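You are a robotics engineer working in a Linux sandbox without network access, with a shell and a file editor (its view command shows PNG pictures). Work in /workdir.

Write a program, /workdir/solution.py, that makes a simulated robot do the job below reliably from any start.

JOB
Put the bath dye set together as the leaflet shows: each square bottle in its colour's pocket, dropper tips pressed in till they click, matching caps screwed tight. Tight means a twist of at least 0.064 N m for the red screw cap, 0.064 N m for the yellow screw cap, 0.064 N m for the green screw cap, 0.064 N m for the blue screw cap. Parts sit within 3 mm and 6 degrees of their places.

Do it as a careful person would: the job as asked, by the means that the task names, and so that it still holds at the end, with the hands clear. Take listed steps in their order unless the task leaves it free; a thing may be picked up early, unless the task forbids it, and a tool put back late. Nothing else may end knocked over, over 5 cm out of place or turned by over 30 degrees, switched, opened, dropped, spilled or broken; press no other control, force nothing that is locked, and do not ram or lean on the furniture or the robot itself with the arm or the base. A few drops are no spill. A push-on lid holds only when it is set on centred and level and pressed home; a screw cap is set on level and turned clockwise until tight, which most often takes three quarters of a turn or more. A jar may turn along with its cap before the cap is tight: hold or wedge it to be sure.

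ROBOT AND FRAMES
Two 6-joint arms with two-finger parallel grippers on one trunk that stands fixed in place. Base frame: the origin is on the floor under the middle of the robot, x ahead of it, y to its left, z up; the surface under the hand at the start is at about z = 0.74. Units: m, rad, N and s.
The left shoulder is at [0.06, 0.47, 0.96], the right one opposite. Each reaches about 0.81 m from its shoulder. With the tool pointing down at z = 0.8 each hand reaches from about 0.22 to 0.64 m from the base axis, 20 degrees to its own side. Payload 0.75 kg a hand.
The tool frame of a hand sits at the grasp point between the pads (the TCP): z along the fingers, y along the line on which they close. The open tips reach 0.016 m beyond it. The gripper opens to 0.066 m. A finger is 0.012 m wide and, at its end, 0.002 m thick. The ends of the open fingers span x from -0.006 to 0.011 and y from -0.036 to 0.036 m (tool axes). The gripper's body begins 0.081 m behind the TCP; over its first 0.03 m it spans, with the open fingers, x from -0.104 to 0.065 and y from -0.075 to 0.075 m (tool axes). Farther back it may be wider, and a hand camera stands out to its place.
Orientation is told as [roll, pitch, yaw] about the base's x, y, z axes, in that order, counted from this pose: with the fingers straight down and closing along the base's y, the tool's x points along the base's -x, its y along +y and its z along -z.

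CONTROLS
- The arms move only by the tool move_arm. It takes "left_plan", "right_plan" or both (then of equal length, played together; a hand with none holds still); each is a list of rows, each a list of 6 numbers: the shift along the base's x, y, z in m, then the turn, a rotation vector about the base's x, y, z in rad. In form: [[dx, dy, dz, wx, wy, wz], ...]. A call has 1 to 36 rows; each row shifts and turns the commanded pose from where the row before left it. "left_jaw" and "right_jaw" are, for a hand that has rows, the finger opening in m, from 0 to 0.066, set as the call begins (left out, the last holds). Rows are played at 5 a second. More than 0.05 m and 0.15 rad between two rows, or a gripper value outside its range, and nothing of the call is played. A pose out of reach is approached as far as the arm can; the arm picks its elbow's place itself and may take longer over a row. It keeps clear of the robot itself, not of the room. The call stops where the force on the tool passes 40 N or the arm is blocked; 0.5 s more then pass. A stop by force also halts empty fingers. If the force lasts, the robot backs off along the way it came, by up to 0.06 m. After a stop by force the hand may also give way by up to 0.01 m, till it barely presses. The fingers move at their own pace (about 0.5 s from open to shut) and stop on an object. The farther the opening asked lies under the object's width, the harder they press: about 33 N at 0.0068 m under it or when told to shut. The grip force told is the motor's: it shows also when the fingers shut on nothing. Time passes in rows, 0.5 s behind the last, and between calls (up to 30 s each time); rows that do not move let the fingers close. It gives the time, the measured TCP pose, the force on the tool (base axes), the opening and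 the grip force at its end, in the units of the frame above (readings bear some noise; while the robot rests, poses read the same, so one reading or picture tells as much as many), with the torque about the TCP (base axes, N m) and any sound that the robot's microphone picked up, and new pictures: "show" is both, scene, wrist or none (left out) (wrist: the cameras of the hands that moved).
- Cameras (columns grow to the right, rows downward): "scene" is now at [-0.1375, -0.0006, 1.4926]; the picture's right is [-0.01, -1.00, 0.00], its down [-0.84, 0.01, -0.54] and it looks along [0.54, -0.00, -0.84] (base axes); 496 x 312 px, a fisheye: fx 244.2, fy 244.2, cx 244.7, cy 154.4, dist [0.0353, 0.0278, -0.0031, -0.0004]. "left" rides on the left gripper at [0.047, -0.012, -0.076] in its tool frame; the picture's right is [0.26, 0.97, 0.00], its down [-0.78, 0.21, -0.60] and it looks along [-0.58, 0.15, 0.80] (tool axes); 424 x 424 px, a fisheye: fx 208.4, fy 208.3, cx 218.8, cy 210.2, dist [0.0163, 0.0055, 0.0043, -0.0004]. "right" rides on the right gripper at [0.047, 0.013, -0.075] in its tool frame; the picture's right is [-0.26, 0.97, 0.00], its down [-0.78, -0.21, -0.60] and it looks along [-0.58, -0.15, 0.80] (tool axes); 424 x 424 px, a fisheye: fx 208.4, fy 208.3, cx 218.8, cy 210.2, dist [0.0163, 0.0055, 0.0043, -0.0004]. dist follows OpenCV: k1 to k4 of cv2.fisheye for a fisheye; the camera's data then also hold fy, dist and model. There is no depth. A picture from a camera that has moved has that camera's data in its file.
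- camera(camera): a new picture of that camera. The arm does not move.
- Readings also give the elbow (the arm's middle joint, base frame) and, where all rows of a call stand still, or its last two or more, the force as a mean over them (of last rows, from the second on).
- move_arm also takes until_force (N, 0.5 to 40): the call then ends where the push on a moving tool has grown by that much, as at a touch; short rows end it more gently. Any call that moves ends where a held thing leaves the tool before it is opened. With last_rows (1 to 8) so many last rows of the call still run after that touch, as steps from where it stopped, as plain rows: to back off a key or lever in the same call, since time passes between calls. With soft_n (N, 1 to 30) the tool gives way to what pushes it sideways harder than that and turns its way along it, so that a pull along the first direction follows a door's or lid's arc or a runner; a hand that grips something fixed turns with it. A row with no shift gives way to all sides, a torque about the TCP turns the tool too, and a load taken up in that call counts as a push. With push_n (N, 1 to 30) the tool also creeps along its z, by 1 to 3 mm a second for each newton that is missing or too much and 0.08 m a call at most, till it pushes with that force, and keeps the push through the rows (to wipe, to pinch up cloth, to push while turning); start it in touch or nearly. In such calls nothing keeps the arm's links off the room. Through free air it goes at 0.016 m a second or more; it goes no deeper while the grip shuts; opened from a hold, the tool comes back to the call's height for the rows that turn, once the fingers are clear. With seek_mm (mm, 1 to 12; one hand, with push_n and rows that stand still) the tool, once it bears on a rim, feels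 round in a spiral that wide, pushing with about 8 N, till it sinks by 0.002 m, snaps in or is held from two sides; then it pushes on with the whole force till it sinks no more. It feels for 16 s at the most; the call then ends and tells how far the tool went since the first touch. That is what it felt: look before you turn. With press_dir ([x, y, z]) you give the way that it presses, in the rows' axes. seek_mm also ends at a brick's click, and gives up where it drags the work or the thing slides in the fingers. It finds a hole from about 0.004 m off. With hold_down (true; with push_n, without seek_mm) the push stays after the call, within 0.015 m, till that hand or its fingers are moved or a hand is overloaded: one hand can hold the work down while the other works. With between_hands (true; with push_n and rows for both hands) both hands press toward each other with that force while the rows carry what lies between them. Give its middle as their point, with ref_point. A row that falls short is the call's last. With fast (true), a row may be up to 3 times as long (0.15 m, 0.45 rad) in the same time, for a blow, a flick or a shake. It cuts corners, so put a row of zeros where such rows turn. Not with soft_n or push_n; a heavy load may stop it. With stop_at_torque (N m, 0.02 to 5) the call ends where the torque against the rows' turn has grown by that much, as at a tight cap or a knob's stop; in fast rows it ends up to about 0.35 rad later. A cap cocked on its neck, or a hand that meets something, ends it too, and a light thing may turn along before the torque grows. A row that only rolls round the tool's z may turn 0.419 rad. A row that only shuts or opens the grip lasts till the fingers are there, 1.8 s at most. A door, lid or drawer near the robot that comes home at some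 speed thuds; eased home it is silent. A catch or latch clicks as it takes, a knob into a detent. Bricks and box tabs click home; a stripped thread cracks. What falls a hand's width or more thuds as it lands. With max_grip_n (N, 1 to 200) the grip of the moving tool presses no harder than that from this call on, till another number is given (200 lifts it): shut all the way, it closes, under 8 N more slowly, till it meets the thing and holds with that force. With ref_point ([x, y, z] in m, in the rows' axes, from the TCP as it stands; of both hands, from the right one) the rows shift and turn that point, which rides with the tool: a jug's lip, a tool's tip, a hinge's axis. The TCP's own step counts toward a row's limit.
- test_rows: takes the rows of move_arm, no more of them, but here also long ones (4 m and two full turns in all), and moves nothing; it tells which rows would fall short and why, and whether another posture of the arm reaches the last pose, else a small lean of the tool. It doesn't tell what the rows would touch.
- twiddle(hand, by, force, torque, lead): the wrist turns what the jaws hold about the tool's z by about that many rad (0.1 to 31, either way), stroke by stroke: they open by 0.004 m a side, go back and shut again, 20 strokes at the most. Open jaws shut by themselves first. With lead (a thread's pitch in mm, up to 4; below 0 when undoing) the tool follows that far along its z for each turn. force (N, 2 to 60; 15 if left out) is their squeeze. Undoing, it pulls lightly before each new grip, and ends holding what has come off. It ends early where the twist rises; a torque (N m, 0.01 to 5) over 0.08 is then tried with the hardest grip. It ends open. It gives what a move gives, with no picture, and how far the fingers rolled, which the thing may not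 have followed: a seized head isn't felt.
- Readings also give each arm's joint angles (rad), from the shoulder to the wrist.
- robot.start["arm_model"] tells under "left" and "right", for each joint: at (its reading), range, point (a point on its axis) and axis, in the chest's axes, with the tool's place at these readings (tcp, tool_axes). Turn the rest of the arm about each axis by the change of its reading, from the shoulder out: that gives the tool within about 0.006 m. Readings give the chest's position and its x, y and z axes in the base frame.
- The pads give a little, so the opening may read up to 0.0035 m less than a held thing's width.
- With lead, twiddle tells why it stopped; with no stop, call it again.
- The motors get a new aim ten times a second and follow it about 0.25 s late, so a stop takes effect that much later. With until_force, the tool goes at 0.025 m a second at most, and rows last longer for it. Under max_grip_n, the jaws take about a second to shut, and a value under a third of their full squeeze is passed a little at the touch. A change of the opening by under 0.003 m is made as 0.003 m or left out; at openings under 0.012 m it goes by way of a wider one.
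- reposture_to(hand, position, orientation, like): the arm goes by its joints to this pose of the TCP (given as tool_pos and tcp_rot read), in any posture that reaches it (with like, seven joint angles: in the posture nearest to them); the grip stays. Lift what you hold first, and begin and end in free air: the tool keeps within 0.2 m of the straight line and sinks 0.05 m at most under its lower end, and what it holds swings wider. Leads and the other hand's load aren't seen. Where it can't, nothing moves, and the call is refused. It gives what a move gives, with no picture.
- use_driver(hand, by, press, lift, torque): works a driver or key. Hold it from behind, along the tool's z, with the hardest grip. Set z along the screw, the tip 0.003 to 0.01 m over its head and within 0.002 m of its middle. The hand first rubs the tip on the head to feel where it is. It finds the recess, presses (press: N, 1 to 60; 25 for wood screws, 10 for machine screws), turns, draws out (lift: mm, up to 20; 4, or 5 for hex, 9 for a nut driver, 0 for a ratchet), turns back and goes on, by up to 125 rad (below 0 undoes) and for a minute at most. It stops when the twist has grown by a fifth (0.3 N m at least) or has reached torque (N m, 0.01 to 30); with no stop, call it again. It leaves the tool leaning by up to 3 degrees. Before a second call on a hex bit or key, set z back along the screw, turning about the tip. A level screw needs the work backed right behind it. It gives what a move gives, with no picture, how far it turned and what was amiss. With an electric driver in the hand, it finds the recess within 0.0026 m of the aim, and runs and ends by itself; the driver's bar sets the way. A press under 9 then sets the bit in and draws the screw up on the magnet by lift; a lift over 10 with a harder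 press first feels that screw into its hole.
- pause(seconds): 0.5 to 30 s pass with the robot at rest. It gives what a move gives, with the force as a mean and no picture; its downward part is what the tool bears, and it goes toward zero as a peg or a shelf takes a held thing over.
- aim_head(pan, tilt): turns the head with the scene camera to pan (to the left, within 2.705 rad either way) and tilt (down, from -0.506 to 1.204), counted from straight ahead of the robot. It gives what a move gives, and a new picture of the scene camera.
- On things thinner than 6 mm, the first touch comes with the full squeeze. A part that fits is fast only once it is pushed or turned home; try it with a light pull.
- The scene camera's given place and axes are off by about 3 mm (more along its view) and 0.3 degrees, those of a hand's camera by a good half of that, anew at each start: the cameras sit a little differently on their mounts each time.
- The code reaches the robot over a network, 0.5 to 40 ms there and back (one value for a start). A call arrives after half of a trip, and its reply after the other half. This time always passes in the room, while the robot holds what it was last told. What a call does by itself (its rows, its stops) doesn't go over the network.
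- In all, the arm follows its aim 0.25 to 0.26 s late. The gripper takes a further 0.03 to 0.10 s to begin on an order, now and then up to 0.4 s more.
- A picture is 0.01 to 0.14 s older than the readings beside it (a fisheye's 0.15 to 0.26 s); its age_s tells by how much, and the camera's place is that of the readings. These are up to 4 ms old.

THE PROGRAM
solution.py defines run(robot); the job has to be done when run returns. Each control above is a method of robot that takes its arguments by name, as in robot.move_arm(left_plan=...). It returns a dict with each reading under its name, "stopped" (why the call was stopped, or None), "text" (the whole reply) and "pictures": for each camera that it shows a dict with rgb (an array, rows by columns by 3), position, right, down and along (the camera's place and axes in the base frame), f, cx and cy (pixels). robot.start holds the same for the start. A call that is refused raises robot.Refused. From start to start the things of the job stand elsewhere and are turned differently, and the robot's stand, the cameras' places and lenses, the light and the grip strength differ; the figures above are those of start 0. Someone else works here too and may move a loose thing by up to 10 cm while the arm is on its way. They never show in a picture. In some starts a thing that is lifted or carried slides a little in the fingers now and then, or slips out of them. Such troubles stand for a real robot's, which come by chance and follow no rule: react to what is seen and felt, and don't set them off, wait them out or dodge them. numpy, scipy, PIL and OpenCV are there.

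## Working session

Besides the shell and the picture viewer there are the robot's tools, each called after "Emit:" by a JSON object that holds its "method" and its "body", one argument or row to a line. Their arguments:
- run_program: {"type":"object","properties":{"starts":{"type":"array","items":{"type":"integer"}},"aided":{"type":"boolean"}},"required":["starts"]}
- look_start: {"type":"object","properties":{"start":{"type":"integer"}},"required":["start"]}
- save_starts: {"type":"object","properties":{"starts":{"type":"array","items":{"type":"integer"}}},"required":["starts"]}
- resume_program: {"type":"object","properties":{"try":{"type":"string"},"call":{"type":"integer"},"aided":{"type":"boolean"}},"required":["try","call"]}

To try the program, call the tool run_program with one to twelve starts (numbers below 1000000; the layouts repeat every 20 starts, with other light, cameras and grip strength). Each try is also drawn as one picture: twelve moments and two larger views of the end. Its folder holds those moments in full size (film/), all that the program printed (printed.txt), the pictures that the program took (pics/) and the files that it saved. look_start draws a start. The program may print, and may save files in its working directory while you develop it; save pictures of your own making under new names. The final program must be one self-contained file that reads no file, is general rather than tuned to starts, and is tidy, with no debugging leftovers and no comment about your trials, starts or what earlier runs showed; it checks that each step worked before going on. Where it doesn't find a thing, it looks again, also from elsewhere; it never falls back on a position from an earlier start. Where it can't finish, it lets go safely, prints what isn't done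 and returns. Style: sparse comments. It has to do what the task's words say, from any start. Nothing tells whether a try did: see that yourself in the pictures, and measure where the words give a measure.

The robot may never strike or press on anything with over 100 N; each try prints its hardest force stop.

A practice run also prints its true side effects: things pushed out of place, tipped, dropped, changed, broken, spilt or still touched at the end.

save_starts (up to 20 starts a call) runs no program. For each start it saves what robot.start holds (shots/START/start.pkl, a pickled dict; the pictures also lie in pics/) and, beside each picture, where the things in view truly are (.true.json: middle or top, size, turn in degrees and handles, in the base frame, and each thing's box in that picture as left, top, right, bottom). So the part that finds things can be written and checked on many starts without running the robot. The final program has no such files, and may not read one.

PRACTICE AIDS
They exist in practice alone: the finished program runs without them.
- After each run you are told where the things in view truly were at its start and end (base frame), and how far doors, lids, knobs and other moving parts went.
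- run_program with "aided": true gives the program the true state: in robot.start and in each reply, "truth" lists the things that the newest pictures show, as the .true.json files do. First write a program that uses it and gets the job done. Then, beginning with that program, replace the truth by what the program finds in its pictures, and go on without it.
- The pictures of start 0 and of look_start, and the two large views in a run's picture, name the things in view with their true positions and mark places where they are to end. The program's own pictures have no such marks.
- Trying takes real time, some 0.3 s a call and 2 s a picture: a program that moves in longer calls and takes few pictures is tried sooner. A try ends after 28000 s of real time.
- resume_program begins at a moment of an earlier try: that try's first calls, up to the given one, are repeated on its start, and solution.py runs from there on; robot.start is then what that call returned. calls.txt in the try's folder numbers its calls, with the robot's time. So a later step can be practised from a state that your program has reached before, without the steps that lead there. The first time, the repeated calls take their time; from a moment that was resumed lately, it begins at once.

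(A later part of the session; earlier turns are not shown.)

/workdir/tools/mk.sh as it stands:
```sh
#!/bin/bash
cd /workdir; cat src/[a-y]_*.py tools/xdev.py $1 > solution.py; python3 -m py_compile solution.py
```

```bash
cd /workdir && cat src/g_job.py
```

```text
NUDGES = [(0, 0), (0, 0), (0.0015, 0), (-0.0015, 0)]
THREAD, ROLL_STEP = 4 * np.pi, 0.125


class Job(Workplace):
    def reaches(self, arm, part):
        place = self.socket(part, 0).p
        return arm.distance(place) < REACH or arm is self.nearest(place)

    def hide_stand(self, view, whole=False, but=None):
        """Masks the parts in the stand, and if asked the stand too."""
        for part in self.fitted:
            if part is not but:
                view.hide(self.socket(part, part.seat)(part.hull()))
        if whole:
            for k in range(4):
                view.hide(self.stand(pocket_centre(k) + box((-0.037, 0.037), (-0.05, 0.035), (-0.034, 0), 0.04)))

    def note(self, view, wanted, centre, half):
        """Enters the places of the loose parts that the view shows, as far as they are needed next."""
        self.hide_stand(view, whole=True)
        sorts = (Tip, Cap) if isinstance(wanted, Tip) else type(wanted)
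        tips = None
        for part in self.parts:
            if part.pose or part in self.fitted or not isinstance(part, sorts):
                continue
            level = np.r_[centre[:2], TABLE + 0.004 - part.bottom]
            if isinstance(part, Tip):
                found = tips = scan(view, part, level, half) if tips is None else tips
            else:
                found = scan(view, part, level, half)
            for score, pose in found:
                taken = any(norm((pose.p - other.p)[:2]) < 0.018 for _, other in self.standing())
                if score > part.sure and self.beyond_reach(pose.p) < 0.06 and not taken and self.leaflet.clearance(pose.p[None]) > 0:
                    part.pose = pose
                    break

    def search(self, part):
        """Looks over the table with the hands' cameras till the part is seen."""
        side = 1 if isinstance(part, Bottle) else -1
        first = part.last_seen if part.last_seen is not None else self.first_stand.p + (-0.07, 0.31 * side, 0)
        spots = sorted(box((0.27, 0.51), (-0.6, 0.6), (0, 0), 0.15)[::2], key=lambda spot: norm((spot - first)[:2]))
        for spot in [first] + spots:
            arm = self.nearest(spot)
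            spot = np.array([max(spot[0], 0.24), spot[1], TABLE + part.top / 2])
            pose = self.viewpoint(arm, spot, 0.17, 0.0)
            if pose:
                self.make_way(arm)
                self.travel(arm, pose, jaw=OPEN)
                self.note(arm.look(), part, spot, 0.18)
                if part.pose:
                    return
        raise Unfinished(f"the {part.name} is nowhere to be seen")

    def sight(self, arm, part, known=None):
        """Refines the part's pose from a new picture; gives what is known of it then."""
        view = arm.look()
        found = scan(view, part, part.pose.p, 0.018 if known is None else 0.005)
        if found and found[0][0] > (0.45 if known is None else 0.3):
            start = found[0][1]
            spin = wrap(yaw_of(start.R) - yaw_of(part.pose.R), np.pi / 2) if isinstance(part, Bottle) else 0.0
            start.R = yawed(yaw_of(part.pose.R) + spin)
            prior, known = (start, information([0.004, 0.004, 0.003, 0.01, 0.01, 0.1])) if known is None else \
                (part.pose, loosened(known, [0.0008] * 3 + [0.004] * 3))
            fit = fit_edges(view, part.edges, prior, known, (3, 2, 2), floor=3, start=start)
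            if fit.share > 0.4:
                part.pose, part.last_seen = fit.pose, fit.pose.p
                return fit.known
        part.pose, part.last_seen = None, part.pose.p
        self.note(view, part, part.last_seen, 0.14)
        raise Setback(f"the {part.name} is not where it was")

    def grip_choices(self, part, leans):
        """On the trays, small parts are taken with the gripper's long bracket turned away from the tall things behind."""
        if isinstance(part, Bottle):
            yaws = wrap(yaw_of(part.pose.R), np.pi / 2) + np.pi / 2 * np.array([0, -1, 1, 2])
        elif part.pose.p[0] + 0.055 < self.stand.p[0] and abs(part.pose.p[1]) < 0.1:
            yaws = [0, np.pi, -0.4, 0.4, -1.57, 1.57]
        else:
            yaws = [np.pi, 3.0, 2.8, -3.0, -2.8, 0, 2.4, -2.4, 1.57, -1.57]
        for lean, (x, z, width), yaw in itertools.product(leans, part.grips, yaws):
            pad = hand(part.pose.p, yaw) @ Pose((0, 0, PAD - z), turn([0, lean, 0]))
            grip = pad @ Pose((-x, 0, -PAD))
            grip.width = width
            yield [grip.raised(part.top + FINGER_END + 0.008 - z), grip]

    def pick(self, arm, part):
        self.make_way(arm)
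        if arm.gap > part.opening + 0.003:
            arm.open(part.opening)
        for leans in ((0,), (0.3, -0.3), (0.5, -0.5)):
            choice = self.roomiest(arm, self.grip_choices(part, leans), part.opening, part.pose.p)
            if choice:
                break
        else:
            raise Unfinished(f"the {part.name} can't be got at")
        hover, grip = choice
        part.pose = Pose(part.pose.p, yawed(yaw_of(grip.R @ DOWNWARD)))
        wanted, rise = grip.inv() @ part.pose, hover.p[2] - grip.p[2]

        def over(height):
            return Pose(part.pose.p + height * UP, yawed(yaw_of(part.pose.R))) @ wanted.inv()

        above = [[over(rise + 0.025) @ Pose((-shift, 0, 0))] for shift in (0.044, 0.03, 0.015, 0)]
        self.travel(arm, (self.roomiest(arm, above, part.opening) or [hover])[0], jaw=part.opening)
        known = self.sight(arm, part)
        arm.move(over(rise), step=0.015)
        arm.settle(over(rise), 0.0025)
        self.sight(arm, part, known)
        arm.move(over(rise), over(0.008), step=0.008)
        if arm.lower(over(0), 5.0) > 0.004:
            raise Setback(f"the fingers met something over the {part.name}")
        x, _, z = arm.pose.inv()(part.pose.p)
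        arm.width = grip.width
        arm.shut()
        if not arm.grips():
            raise Setback(f"the fingers missed the {part.name}")
        arm.load, arm.held = part, Pose((x, 0, z), wanted.R)
        arm.move(arm.pose.raised(0.025), step=0.008)

    def sight_load(self, view, arm):
        """Measures how the load lies in the fingers, and masks it."""
        part = arm.load
        if not arm.grips():
            raise Setback(f"the {part.name} has slipped")
        prior = view.tool @ arm.held
        edges = part.edges(prior.inv()(view.cam.p))
        shifts = box((-0.003, 0.003), (-0.001, 0.001), (-0.005, 0.016), 0.0005)
        score = agreement(view, edges, prior, shifts @ view.tool.R.T) - 8 * np.linalg.norm(shifts * [2, 2, 1], axis=1)
        slid = view.tool @ arm.held.moved(shifts[np.argmax(score)])
        known = information([0.0008, 0.0005, 0.003, 0.004, 0.01, 0.006])
        kept, moved = [fit_edges(view, part.edges, prior, known, (3, 2, 2), 3, start, blur=0.7) for start in (prior, slid)]
        fit = moved if moved.share > kept.share + 0.05 else kept
        if fit.share > 0.5:
            arm.held = view.tool.inv() @ fit.pose
        view.hide(fit.pose(part.hull()))

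    def sight_stand(self, view, doubt):
        """Finds the stand within doubt of where it was; if it isn't there, looks for it from the head."""
        self.hide_stand(view)
        shifts = level_grid((0, 0, 0), (doubt, doubt), 0.001).reshape(-1, 3)
        edges = stand_edges(self.stand.inv()(view.cam.p))
        start = self.stand.moved(shifts[np.argmax(agreement(view, edges[::2], self.stand, shifts))])
        known = information([doubt, doubt, 0.003, 0.012, 0.012, 0.03])
        fit = fit_edges(view, stand_edges, self.stand, known, (5, 4, 3, 2, 2), start=start)
        if fit.share < 0.5 or fit.hits < 60:
            self.survey_scene()
            raise Setback("the stand is not where it was")
        self.stand = fit.pose

    def sight_socket(self, arm, doubt):
        """Measures the load, the stand and, for a tip or cap, how its bottle sits in the pocket."""
        view, bottle = arm.look(), self.parts[arm.load.pocket]
        self.sight_load(view, arm)
        past_load = view.free.copy()
        self.sight_stand(view, doubt)
        if bottle is not arm.load:
            view.free = past_load
            self.hide_stand(view, but=bottle)
            centred = self.stand @ Pose(pocket_centre(bottle.pocket) + bottle.seat * UP)
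            fit = fit_edges(view, bottle.edges, centred, information([8e-4, 8e-4, 3e-4, 0.003, 0.003, 0.02]), (2, 2, 1.5), floor=3)
            if fit.share > 0.45 and fit.hits > 40:
                self.off_centre[bottle.pocket, :2] = np.clip(centred.inv()(fit.pose.p)[:2], -0.0012, 0.0012)

    def let_go(self, arm, opening):
        arm.relax()
        arm.load = None
        arm.open(opening)

    def free_spots(self):
        """Bare places on the table before the stand that both hands reach, the best first."""
        grid = level_grid((0.33, 0, TABLE), (0.15, 0.18), 0.003)
        room = 0.003 * cv2.distanceTransform(bare_table(self.scene, grid).astype(np.uint8), cv2.DIST_L2, 5)
        spots = [(min(r, 0.045) - 0.03 * p[0] - 0.03 * abs(p[1]), p) for r, p in zip(room.ravel(), grid.reshape(-1, 3))
                 if r > 0.018 and 0.235 < p[0] < self.stand.p[0] - 0.055 and max(arm.distance(p) for arm in self.arms) < REACH - 0.01
                 and all(norm((p - pose.p)[:2]) > 0.05 for _, pose in self.standing())]
        kept = []
        for _, spot in sorted(spots, key=lambda item: -item[0]):
            if all(norm(spot - other) > 0.02 for other in kept):
                kept.append(spot)
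        return kept

    def put_down(self, arm, part):
        """Stands the part where the other hand can take it."""
        self.make_way(arm)
        downs = (Pose(spot - part.bottom * UP, yawed(yaw)) @ arm.held.inv() for spot in self.free_spots() for yaw in (0, np.pi, -0.4, 0.4))
        choice = self.roomiest(arm, ([down.raised(0.03), down] for down in downs), part.opening)
        if not choice:
            raise Unfinished(f"there is no room to pass the {part.name} on")
        place = choice[1] @ arm.held
        self.travel(arm, choice[0])
        view = arm.look()
        self.sight_load(view, arm)
        if bare_table(view, level_grid((*place.p[:2], TABLE), (0.016, 0.016), 0.002)).mean() < 0.8:
            self.survey_scene()
            raise Setback("something is in the way on the table")
        goal = place @ arm.held.inv()
        arm.move(goal.raised(0.009), step=0.008)
        if arm.lower(goal.raised(-0.008), 3.5) > 0.015 or not arm.grips():
            raise Setback(f"the {part.name} did not come down on the table")
        part.pose = Pose((*(arm.pose @ arm.held).p[:2], place.p[2]), place.R)
        self.let_go(arm, part.opening)
        arm.move(arm.pose.raised(0.04), step=0.012)

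    def facing(self, arm, part, held):
        """The turn of the part in the stand that leaves the hand room, if it can be with the fingers in line with the row."""
        now = yaw_of(arm.pose.R @ DOWNWARD) - yaw_of(self.stand.R)
        yaws = np.arange(4) * np.pi / 2 if isinstance(part, Bottle) else np.arange(16) * np.pi / 8
        yaws = sorted(yaws, key=lambda yaw: abs(np.cos(yaw)) + 0.1 * abs(wrap(yaw - now)))
        choices = [[self.socket(part, height, yaw) @ held.inv() for height in (part.clear + 0.006, part.seat)] for yaw in yaws]
        choice = self.roomiest(arm, choices, part.opening - 0.006, self.socket(part, 0).p)
        if not choice:
            raise Unfinished(f"the place of the {part.name} can't be got at")
        return yaws[choices.index(choice)]

    def place(self, arm, part):
        """Takes the part in the hand to its pocket, or its bottle, and puts it home."""
        def over(height, nudge=(0, 0)):
            return self.socket(part, height, yaw) @ Pose((*nudge, 0)) @ arm.held.inv()

        self.make_way(arm)
        yaw = self.facing(arm, part, arm.held)
        self.travel(arm, arm.drawn_in(over(part.clear + 0.018)))
        self.sight_socket(arm, 0.012)
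        arm.move(over(part.clear + 0.008), step=0.008)
        for nudge in NUDGES:
            arm.settle(over(part.entry + 0.009, nudge), 0.0015)
            self.sight_socket(arm, 0.003)
            arm.settle(over(part.entry + 0.008, nudge), 0.002, 2)
            left = arm.lower(over(part.seat - 0.005, nudge), 6.0 if isinstance(part, Bottle) else 3.5) - 0.005
            if not arm.grips():
                raise Setback(f"the {part.name} has slipped")
            if left < 0.0045 and (not isinstance(part, Tip) or self.press(arm)):
                self.fitted.append(part)
                if isinstance(part, Cap):
                    arm.load, part.turned = None, 0.0
                    return self.tighten(arm, part, arm.held)
                self.let_go(arm, part.opening - 0.005)
                return arm.move(arm.drawn_in(arm.pose.raised(0.04)), step=0.012)
        raise Setback(f"the {part.name} does not go in")

    def press(self, arm):
        """Pushes straight down, harder and harder, till the tip clicks."""
        for force in range(8, 30, 3):
            if "snap" in arm.heard or "click" in arm.heard:
                return True
            arm.bear([arm.pose], force)
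        return "snap" in arm.heard or "click" in arm.heard

    def roll_room(self, arm, pose_at, direction, target):
        """How far the wrist can roll from where it is: clockwise for direction 1."""
        angle = 0.0
        while abs(arm.q[5] - arm.sign * direction * (angle + ROLL_STEP)) < 2.95 and \
                self.clearance(arm, [pose_at(direction * (angle + ROLL_STEP))], 0.04, target) > 0.006:
            angle += ROLL_STEP
        return angle

    def screw(self, arm, cap, held):
        """Turns the cap in strokes, with a grip so light that the pads slip soon after it is tight."""
        top, resisted = self.socket(cap, cap.seat).p, 0

        def pose_at(angle):
            sunk = (cap.seat - cap.tight) * min(1.0, (cap.turned + max(angle, 0)) / THREAD)
            return Pose(top - sunk * UP, yawed(yaw - angle)) @ held.inv()

        while cap.turned < 1.5 * THREAD:
            arm.shut(13)
            if not arm.grips():
                raise Setback(f"the fingers missed the {cap.name}")
            yaw, gap, angle = yaw_of((arm.pose @ held).R), arm.gap, 0.0
            room = self.roll_room(arm, pose_at, 1, top)
            while angle < room:
                count = 2 if resisted or cap.turned + angle > THREAD - 1.4 else 6
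                angles = [a for a in angle + ROLL_STEP * np.arange(1, count + 1) if a <= room]
                arm.bear([pose_at(a) for a in angles], 1.0 if cap.turned + angle < 1.4 else 0.0)
                angle = angles[-1]
                if arm.strain > 0.11 or arm.gap < gap - 0.0015:
                    resisted += 1
                    break
                resisted = resisted if angle < 0.5 else 0
            cap.turned += angle
            self.let_go(arm, 0.04)
            if resisted >= (2 if cap.turned > THREAD + 0.25 else 5):
                return
            yaw, held, arm.width = yaw_of((arm.pose @ held).R), cap.regrip, cap.width
            back = min(self.roll_room(arm, pose_at, -1, top), max(0.75, THREAD + 1.5 - cap.turned))
            if not back:
                break
            arm.bear([pose_at(-a) for a in np.arange(0, back + 0.01, ROLL_STEP)])
            arm.settle(pose_at(-back), 0.001, 3)
            arm.relax()
        raise Setback(f"the {cap.name} does not get tight")

    def sight_cap(self, arm, cap, doubt):
        """How high the cap sits on its bottle over its tight place."""
        view = arm.look()
        self.sight_stand(view, doubt)
        view.free = past_fingers(view)
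        home, shifts = self.socket(cap, cap.tight), box((-0.002, 0.002), (-0.002, 0.002), (-0.001, 0.008), 0.001)
        score, _ = rate(view, cap, home, shifts)
        if score.max() < 0.15:
            self.fitted.remove(cap)
            cap.pose, cap.last_seen = None, home.p
            raise Setback(f"the {cap.name} is not on its bottle")
        known = information([5e-4, 5e-4, 0.004, 0.01, 0.01, 0.01])
        fit = fit_edges(view, cap.edges, home, known, (2, 2, 1.5), floor=3, start=home.moved(shifts[np.argmax(score)]))
        return fit.pose.p[2] - home.p[2]

    def tighten(self, arm, cap, held):
        self.screw(arm, cap, held)
        arm.move(arm.drawn_in(arm.pose.raised(0.05)), step=0.012)
        if self.sight_cap(arm, cap, 0.004) > 0.0035:
            raise Setback(f"the {cap.name} has not gone down on its thread")
        self.tight.append(cap)

    def retighten(self, arm, cap):
        """Takes hold again of a cap that is on its bottle but not tight."""
        def over(height):
            return self.socket(cap, height, yaw) @ cap.regrip.inv()

        self.make_way(arm)
        yaw = self.facing(arm, cap, cap.regrip)
        self.travel(arm, arm.drawn_in(over(cap.tight + 0.05)), jaw=0.04)
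        height = np.clip(self.sight_cap(arm, cap, 0.012), 0, cap.seat - cap.tight)
        cap.turned = min(cap.turned, THREAD * (1 - height / (cap.seat - cap.tight)))
        arm.move(over(cap.tight + 0.04), over(cap.tight + height + 0.004), step=0.008)
        arm.settle(over(cap.tight + height), 0.001, 4)
        arm.width = cap.width
        self.tighten(arm, cap, cap.regrip)

    def stand_shift(self):
        """The least shift of the stand over bare table that brings all its pockets well into reach."""
        pockets = self.stand([pocket_centre(k) for k in range(4)])
        if max(map(self.beyond_reach, pockets)) < (0.006 if self.fitted else -0.005):
            return None
        self.hide_stand(self.scene, whole=True)
        outline = self.stand(box((-0.134, 0.134), (-0.046, 0.046), (-0.034, -0.034), 0.006))
        for margin, shift in itertools.product((0.02, 0.01), sorted(box((-0.2, 0), (-0.024, 0.024), (0, 0), 0.004)[::2], key=norm)):
            if max(map(self.beyond_reach, pockets + shift)) < -margin and self.leaflet.clearance(outline + shift) > 0.004 and \
                    bare_table(self.scene, outline + shift).mean() > 0.995:
                return shift
        raise Unfinished("the stand can't be brought into reach")

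    def at_stand(self, point, lean):
        """The tool square to the stand and leaning back toward the robot, with its fingertips at point."""
        facing = wrap(yaw_of(self.stand.R) + np.pi / 2, np.pi)
        return Pose(self.stand(point), yawed(facing) @ turn([0, -lean, 0]) @ DOWNWARD) @ Pose((-0.0034, 0, -FINGER_END))

    def approach_stand(self, points, leans, shift, opening):
        """Puts the open fingers down at one of the points of the stand, such that they can then move by shift."""
        for point, lean, arm in itertools.product(points, leans, self.arms):
            low = self.at_stand(point, lean)
            if all(arm.posture(pose.moved(0.006 * arm.outward(pose.p))) is not None for pose in (low, low.raised(0.055), low.moved(shift))):
                break
        else:
            raise Unfinished("the stand is out of reach")
        self.make_way(arm)
        self.travel(arm, low.raised(0.055), jaw=opening)
        self.sight_stand(arm.look(), 0.012)
        arm.move(self.at_stand(point, lean).raised(0.023), step=0.008)
        self.sight_stand(arm.look(), 0.004)
        arm.settle(self.at_stand(point, lean).raised(0.02), 0.001)
        arm.move(self.at_stand(point, lean), step=0.005)
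        return arm

    def pull_stand(self, shift):
        """Draws the stand nearer by the wall between two empty pockets."""
        full = {part.pocket for part in self.fitted}
        walls = [(pocket_centre(k) + pocket_centre(k + 1)) / 2 - 0.014 * UP for k in (1, 0, 2) if not full & {k, k + 1}]
        self.stand_home = self.stand_home or self.stand
        arm = self.approach_stand(walls, np.arange(0, 0.75, 0.1), shift, 0.045)
        arm.width = 0.0275
        arm.shut()
        if arm.grips():
            arm.move(arm.pose.moved(shift + 0.006 * unit(shift) + 0.001 * UP), step=0.005)
        self.let_go(arm, 0.042)
        arm.move(arm.pose.raised(0.04), step=0.01)
        self.survey_scene()

    def stand_is_home(self):
        return not self.stand_home or norm(self.stand.p - self.stand_home.p) < 0.04

    def return_stand(self):
        """Pushes the stand back to where it stood, with both fingertips on its front."""
        back = self.stand.R[:, 1] * np.sign(self.stand.R[0, 1])
        shift = back * (back @ (self.stand_home.p - self.stand.p) + 0.01)
        front = self.stand.R.T @ (-0.058 * back - 0.017 * UP)
        arm = self.approach_stand([front], (0.45, 0.6, 0.75), shift, OPEN)
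        arm.move(arm.pose.moved(shift), step=0.005)
        clear = arm.pose.moved(-0.02 * back)
        arm.move(clear, clear.raised(0.06), step=0.01)
        self.survey_scene()

    def advance(self, part):
        if part in self.fitted:
            return self.retighten(self.nearest(self.socket(part, 0).p), part)
        arm = next((arm for arm in self.arms if arm.load is part), None)
        if not arm:
            shift = self.stand_shift()
            if shift is not None:
                return self.pull_stand(shift)
            if not part.pose:
                self.search(part)
            arm = min(self.arms, key=lambda arm: (arm.distance(part.pose.p) > REACH, not self.reaches(arm, part), arm.distance(part.pose.p)))
            self.pick(arm, part)
        arm.heard = ""
        if self.reaches(arm, part) and norm(turn_of(arm.held.R @ DOWNWARD)) < 0.1:
            self.place(arm, part)
        else:
            self.put_down(arm, part)

    def recover(self):
        for arm in self.arms:
            if arm.load and not arm.grips():
                arm.load.pose, arm.load.last_seen, arm.load = None, arm.pose.p, None
            if arm.pose.p[2] < CRUISE - 0.01:
                arm.relax()
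                if not arm.load:
                    arm.open(min(OPEN, arm.gap + 0.012))
                arm.move(arm.drawn_in(arm.pose.raised(CRUISE - arm.pose.p[2])), step=0.015)
            if not arm.in_step:
                self.park(arm)

    def prepare(self, arm):
        """Matches the arm with its camera; that counts only if the stand has kept still meanwhile."""
        if not self.scene:
            self.survey_scene()
            self.first_stand = self.stand
        matched = self.calibrate(arm)
        arm.matched = not self.survey_scene() and matched

    def done(self, part):
        return part in (self.tight if isinstance(part, Cap) else self.fitted)

    def persist(self, step, done, failure, tries):
        troubled = False
        for _ in range(tries):
            try:
                if troubled:
                    self.recover()
                troubled = False
                if not done():
                    step()
                if done():
                    return
            except (Setback, self.robot.Refused) as setback:
                print(f"Trying again: {setback}.")
                troubled = True
        raise Unfinished(failure)

    def assemble(self):
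        for arm in self.arms:
            self.persist(lambda: self.prepare(arm), lambda: arm.matched, f"the {arm.side} arm could not be matched with its camera", 5)
        for part in self.parts:
            self.persist(lambda: self.advance(part), lambda: self.done(part), f"the {part.name} could not be fitted", 12)
        self.persist(self.return_stand, self.stand_is_home, "the stand could not be put back where it stood", 3)

    def withdraw(self):
        """Sets down what a hand still holds and draws both hands back."""
        steps = [self.recover] + [lambda arm=arm: arm.load and self.put_down(arm, arm.load) for arm in self.arms]
        for step in steps + [lambda arm=arm: self.park(arm) for arm in self.arms]:
            try:
                step()
            except (Setback, Unfinished, self.robot.Refused) as trouble:
                print(f"While drawing back: {trouble}.")


def run(robot):
    job = Job(robot)
    try:
        job.assemble()
    except Unfinished as reason:
        print(f"Stopped: {reason}.")
    job.withdraw()
    missing = [part.name for part in job.parts if not job.done(part)]
    print("Not done: " + ", ".join(missing) + "." if missing else "The set is complete.")
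```

```bash
cd /workdir && tools/mk.sh tools/m1.py && tail -12 solution.py && free -m
```

```text
        for a in JOB.arms: a.matched=True
    else:
        START0={k:robot.start[k] for k in ('arm_model','chest position','chest axes','pictures')}
        JOB=Job(robot)
    return JOB
_run=run
def run(robot,snap=None):
    global Job
    job=begin(robot,snap); J=Job; Job=lambda r:job
    try: _run(robot)
    except Abort as e: log('ABORT',e)
    finally: dump(); log('END pictures',SPY.pics)
               total        used        free      shared  buff/cache   available
Mem:            3984         340        3537          13         331        3644
Swap:              0           0           0
```

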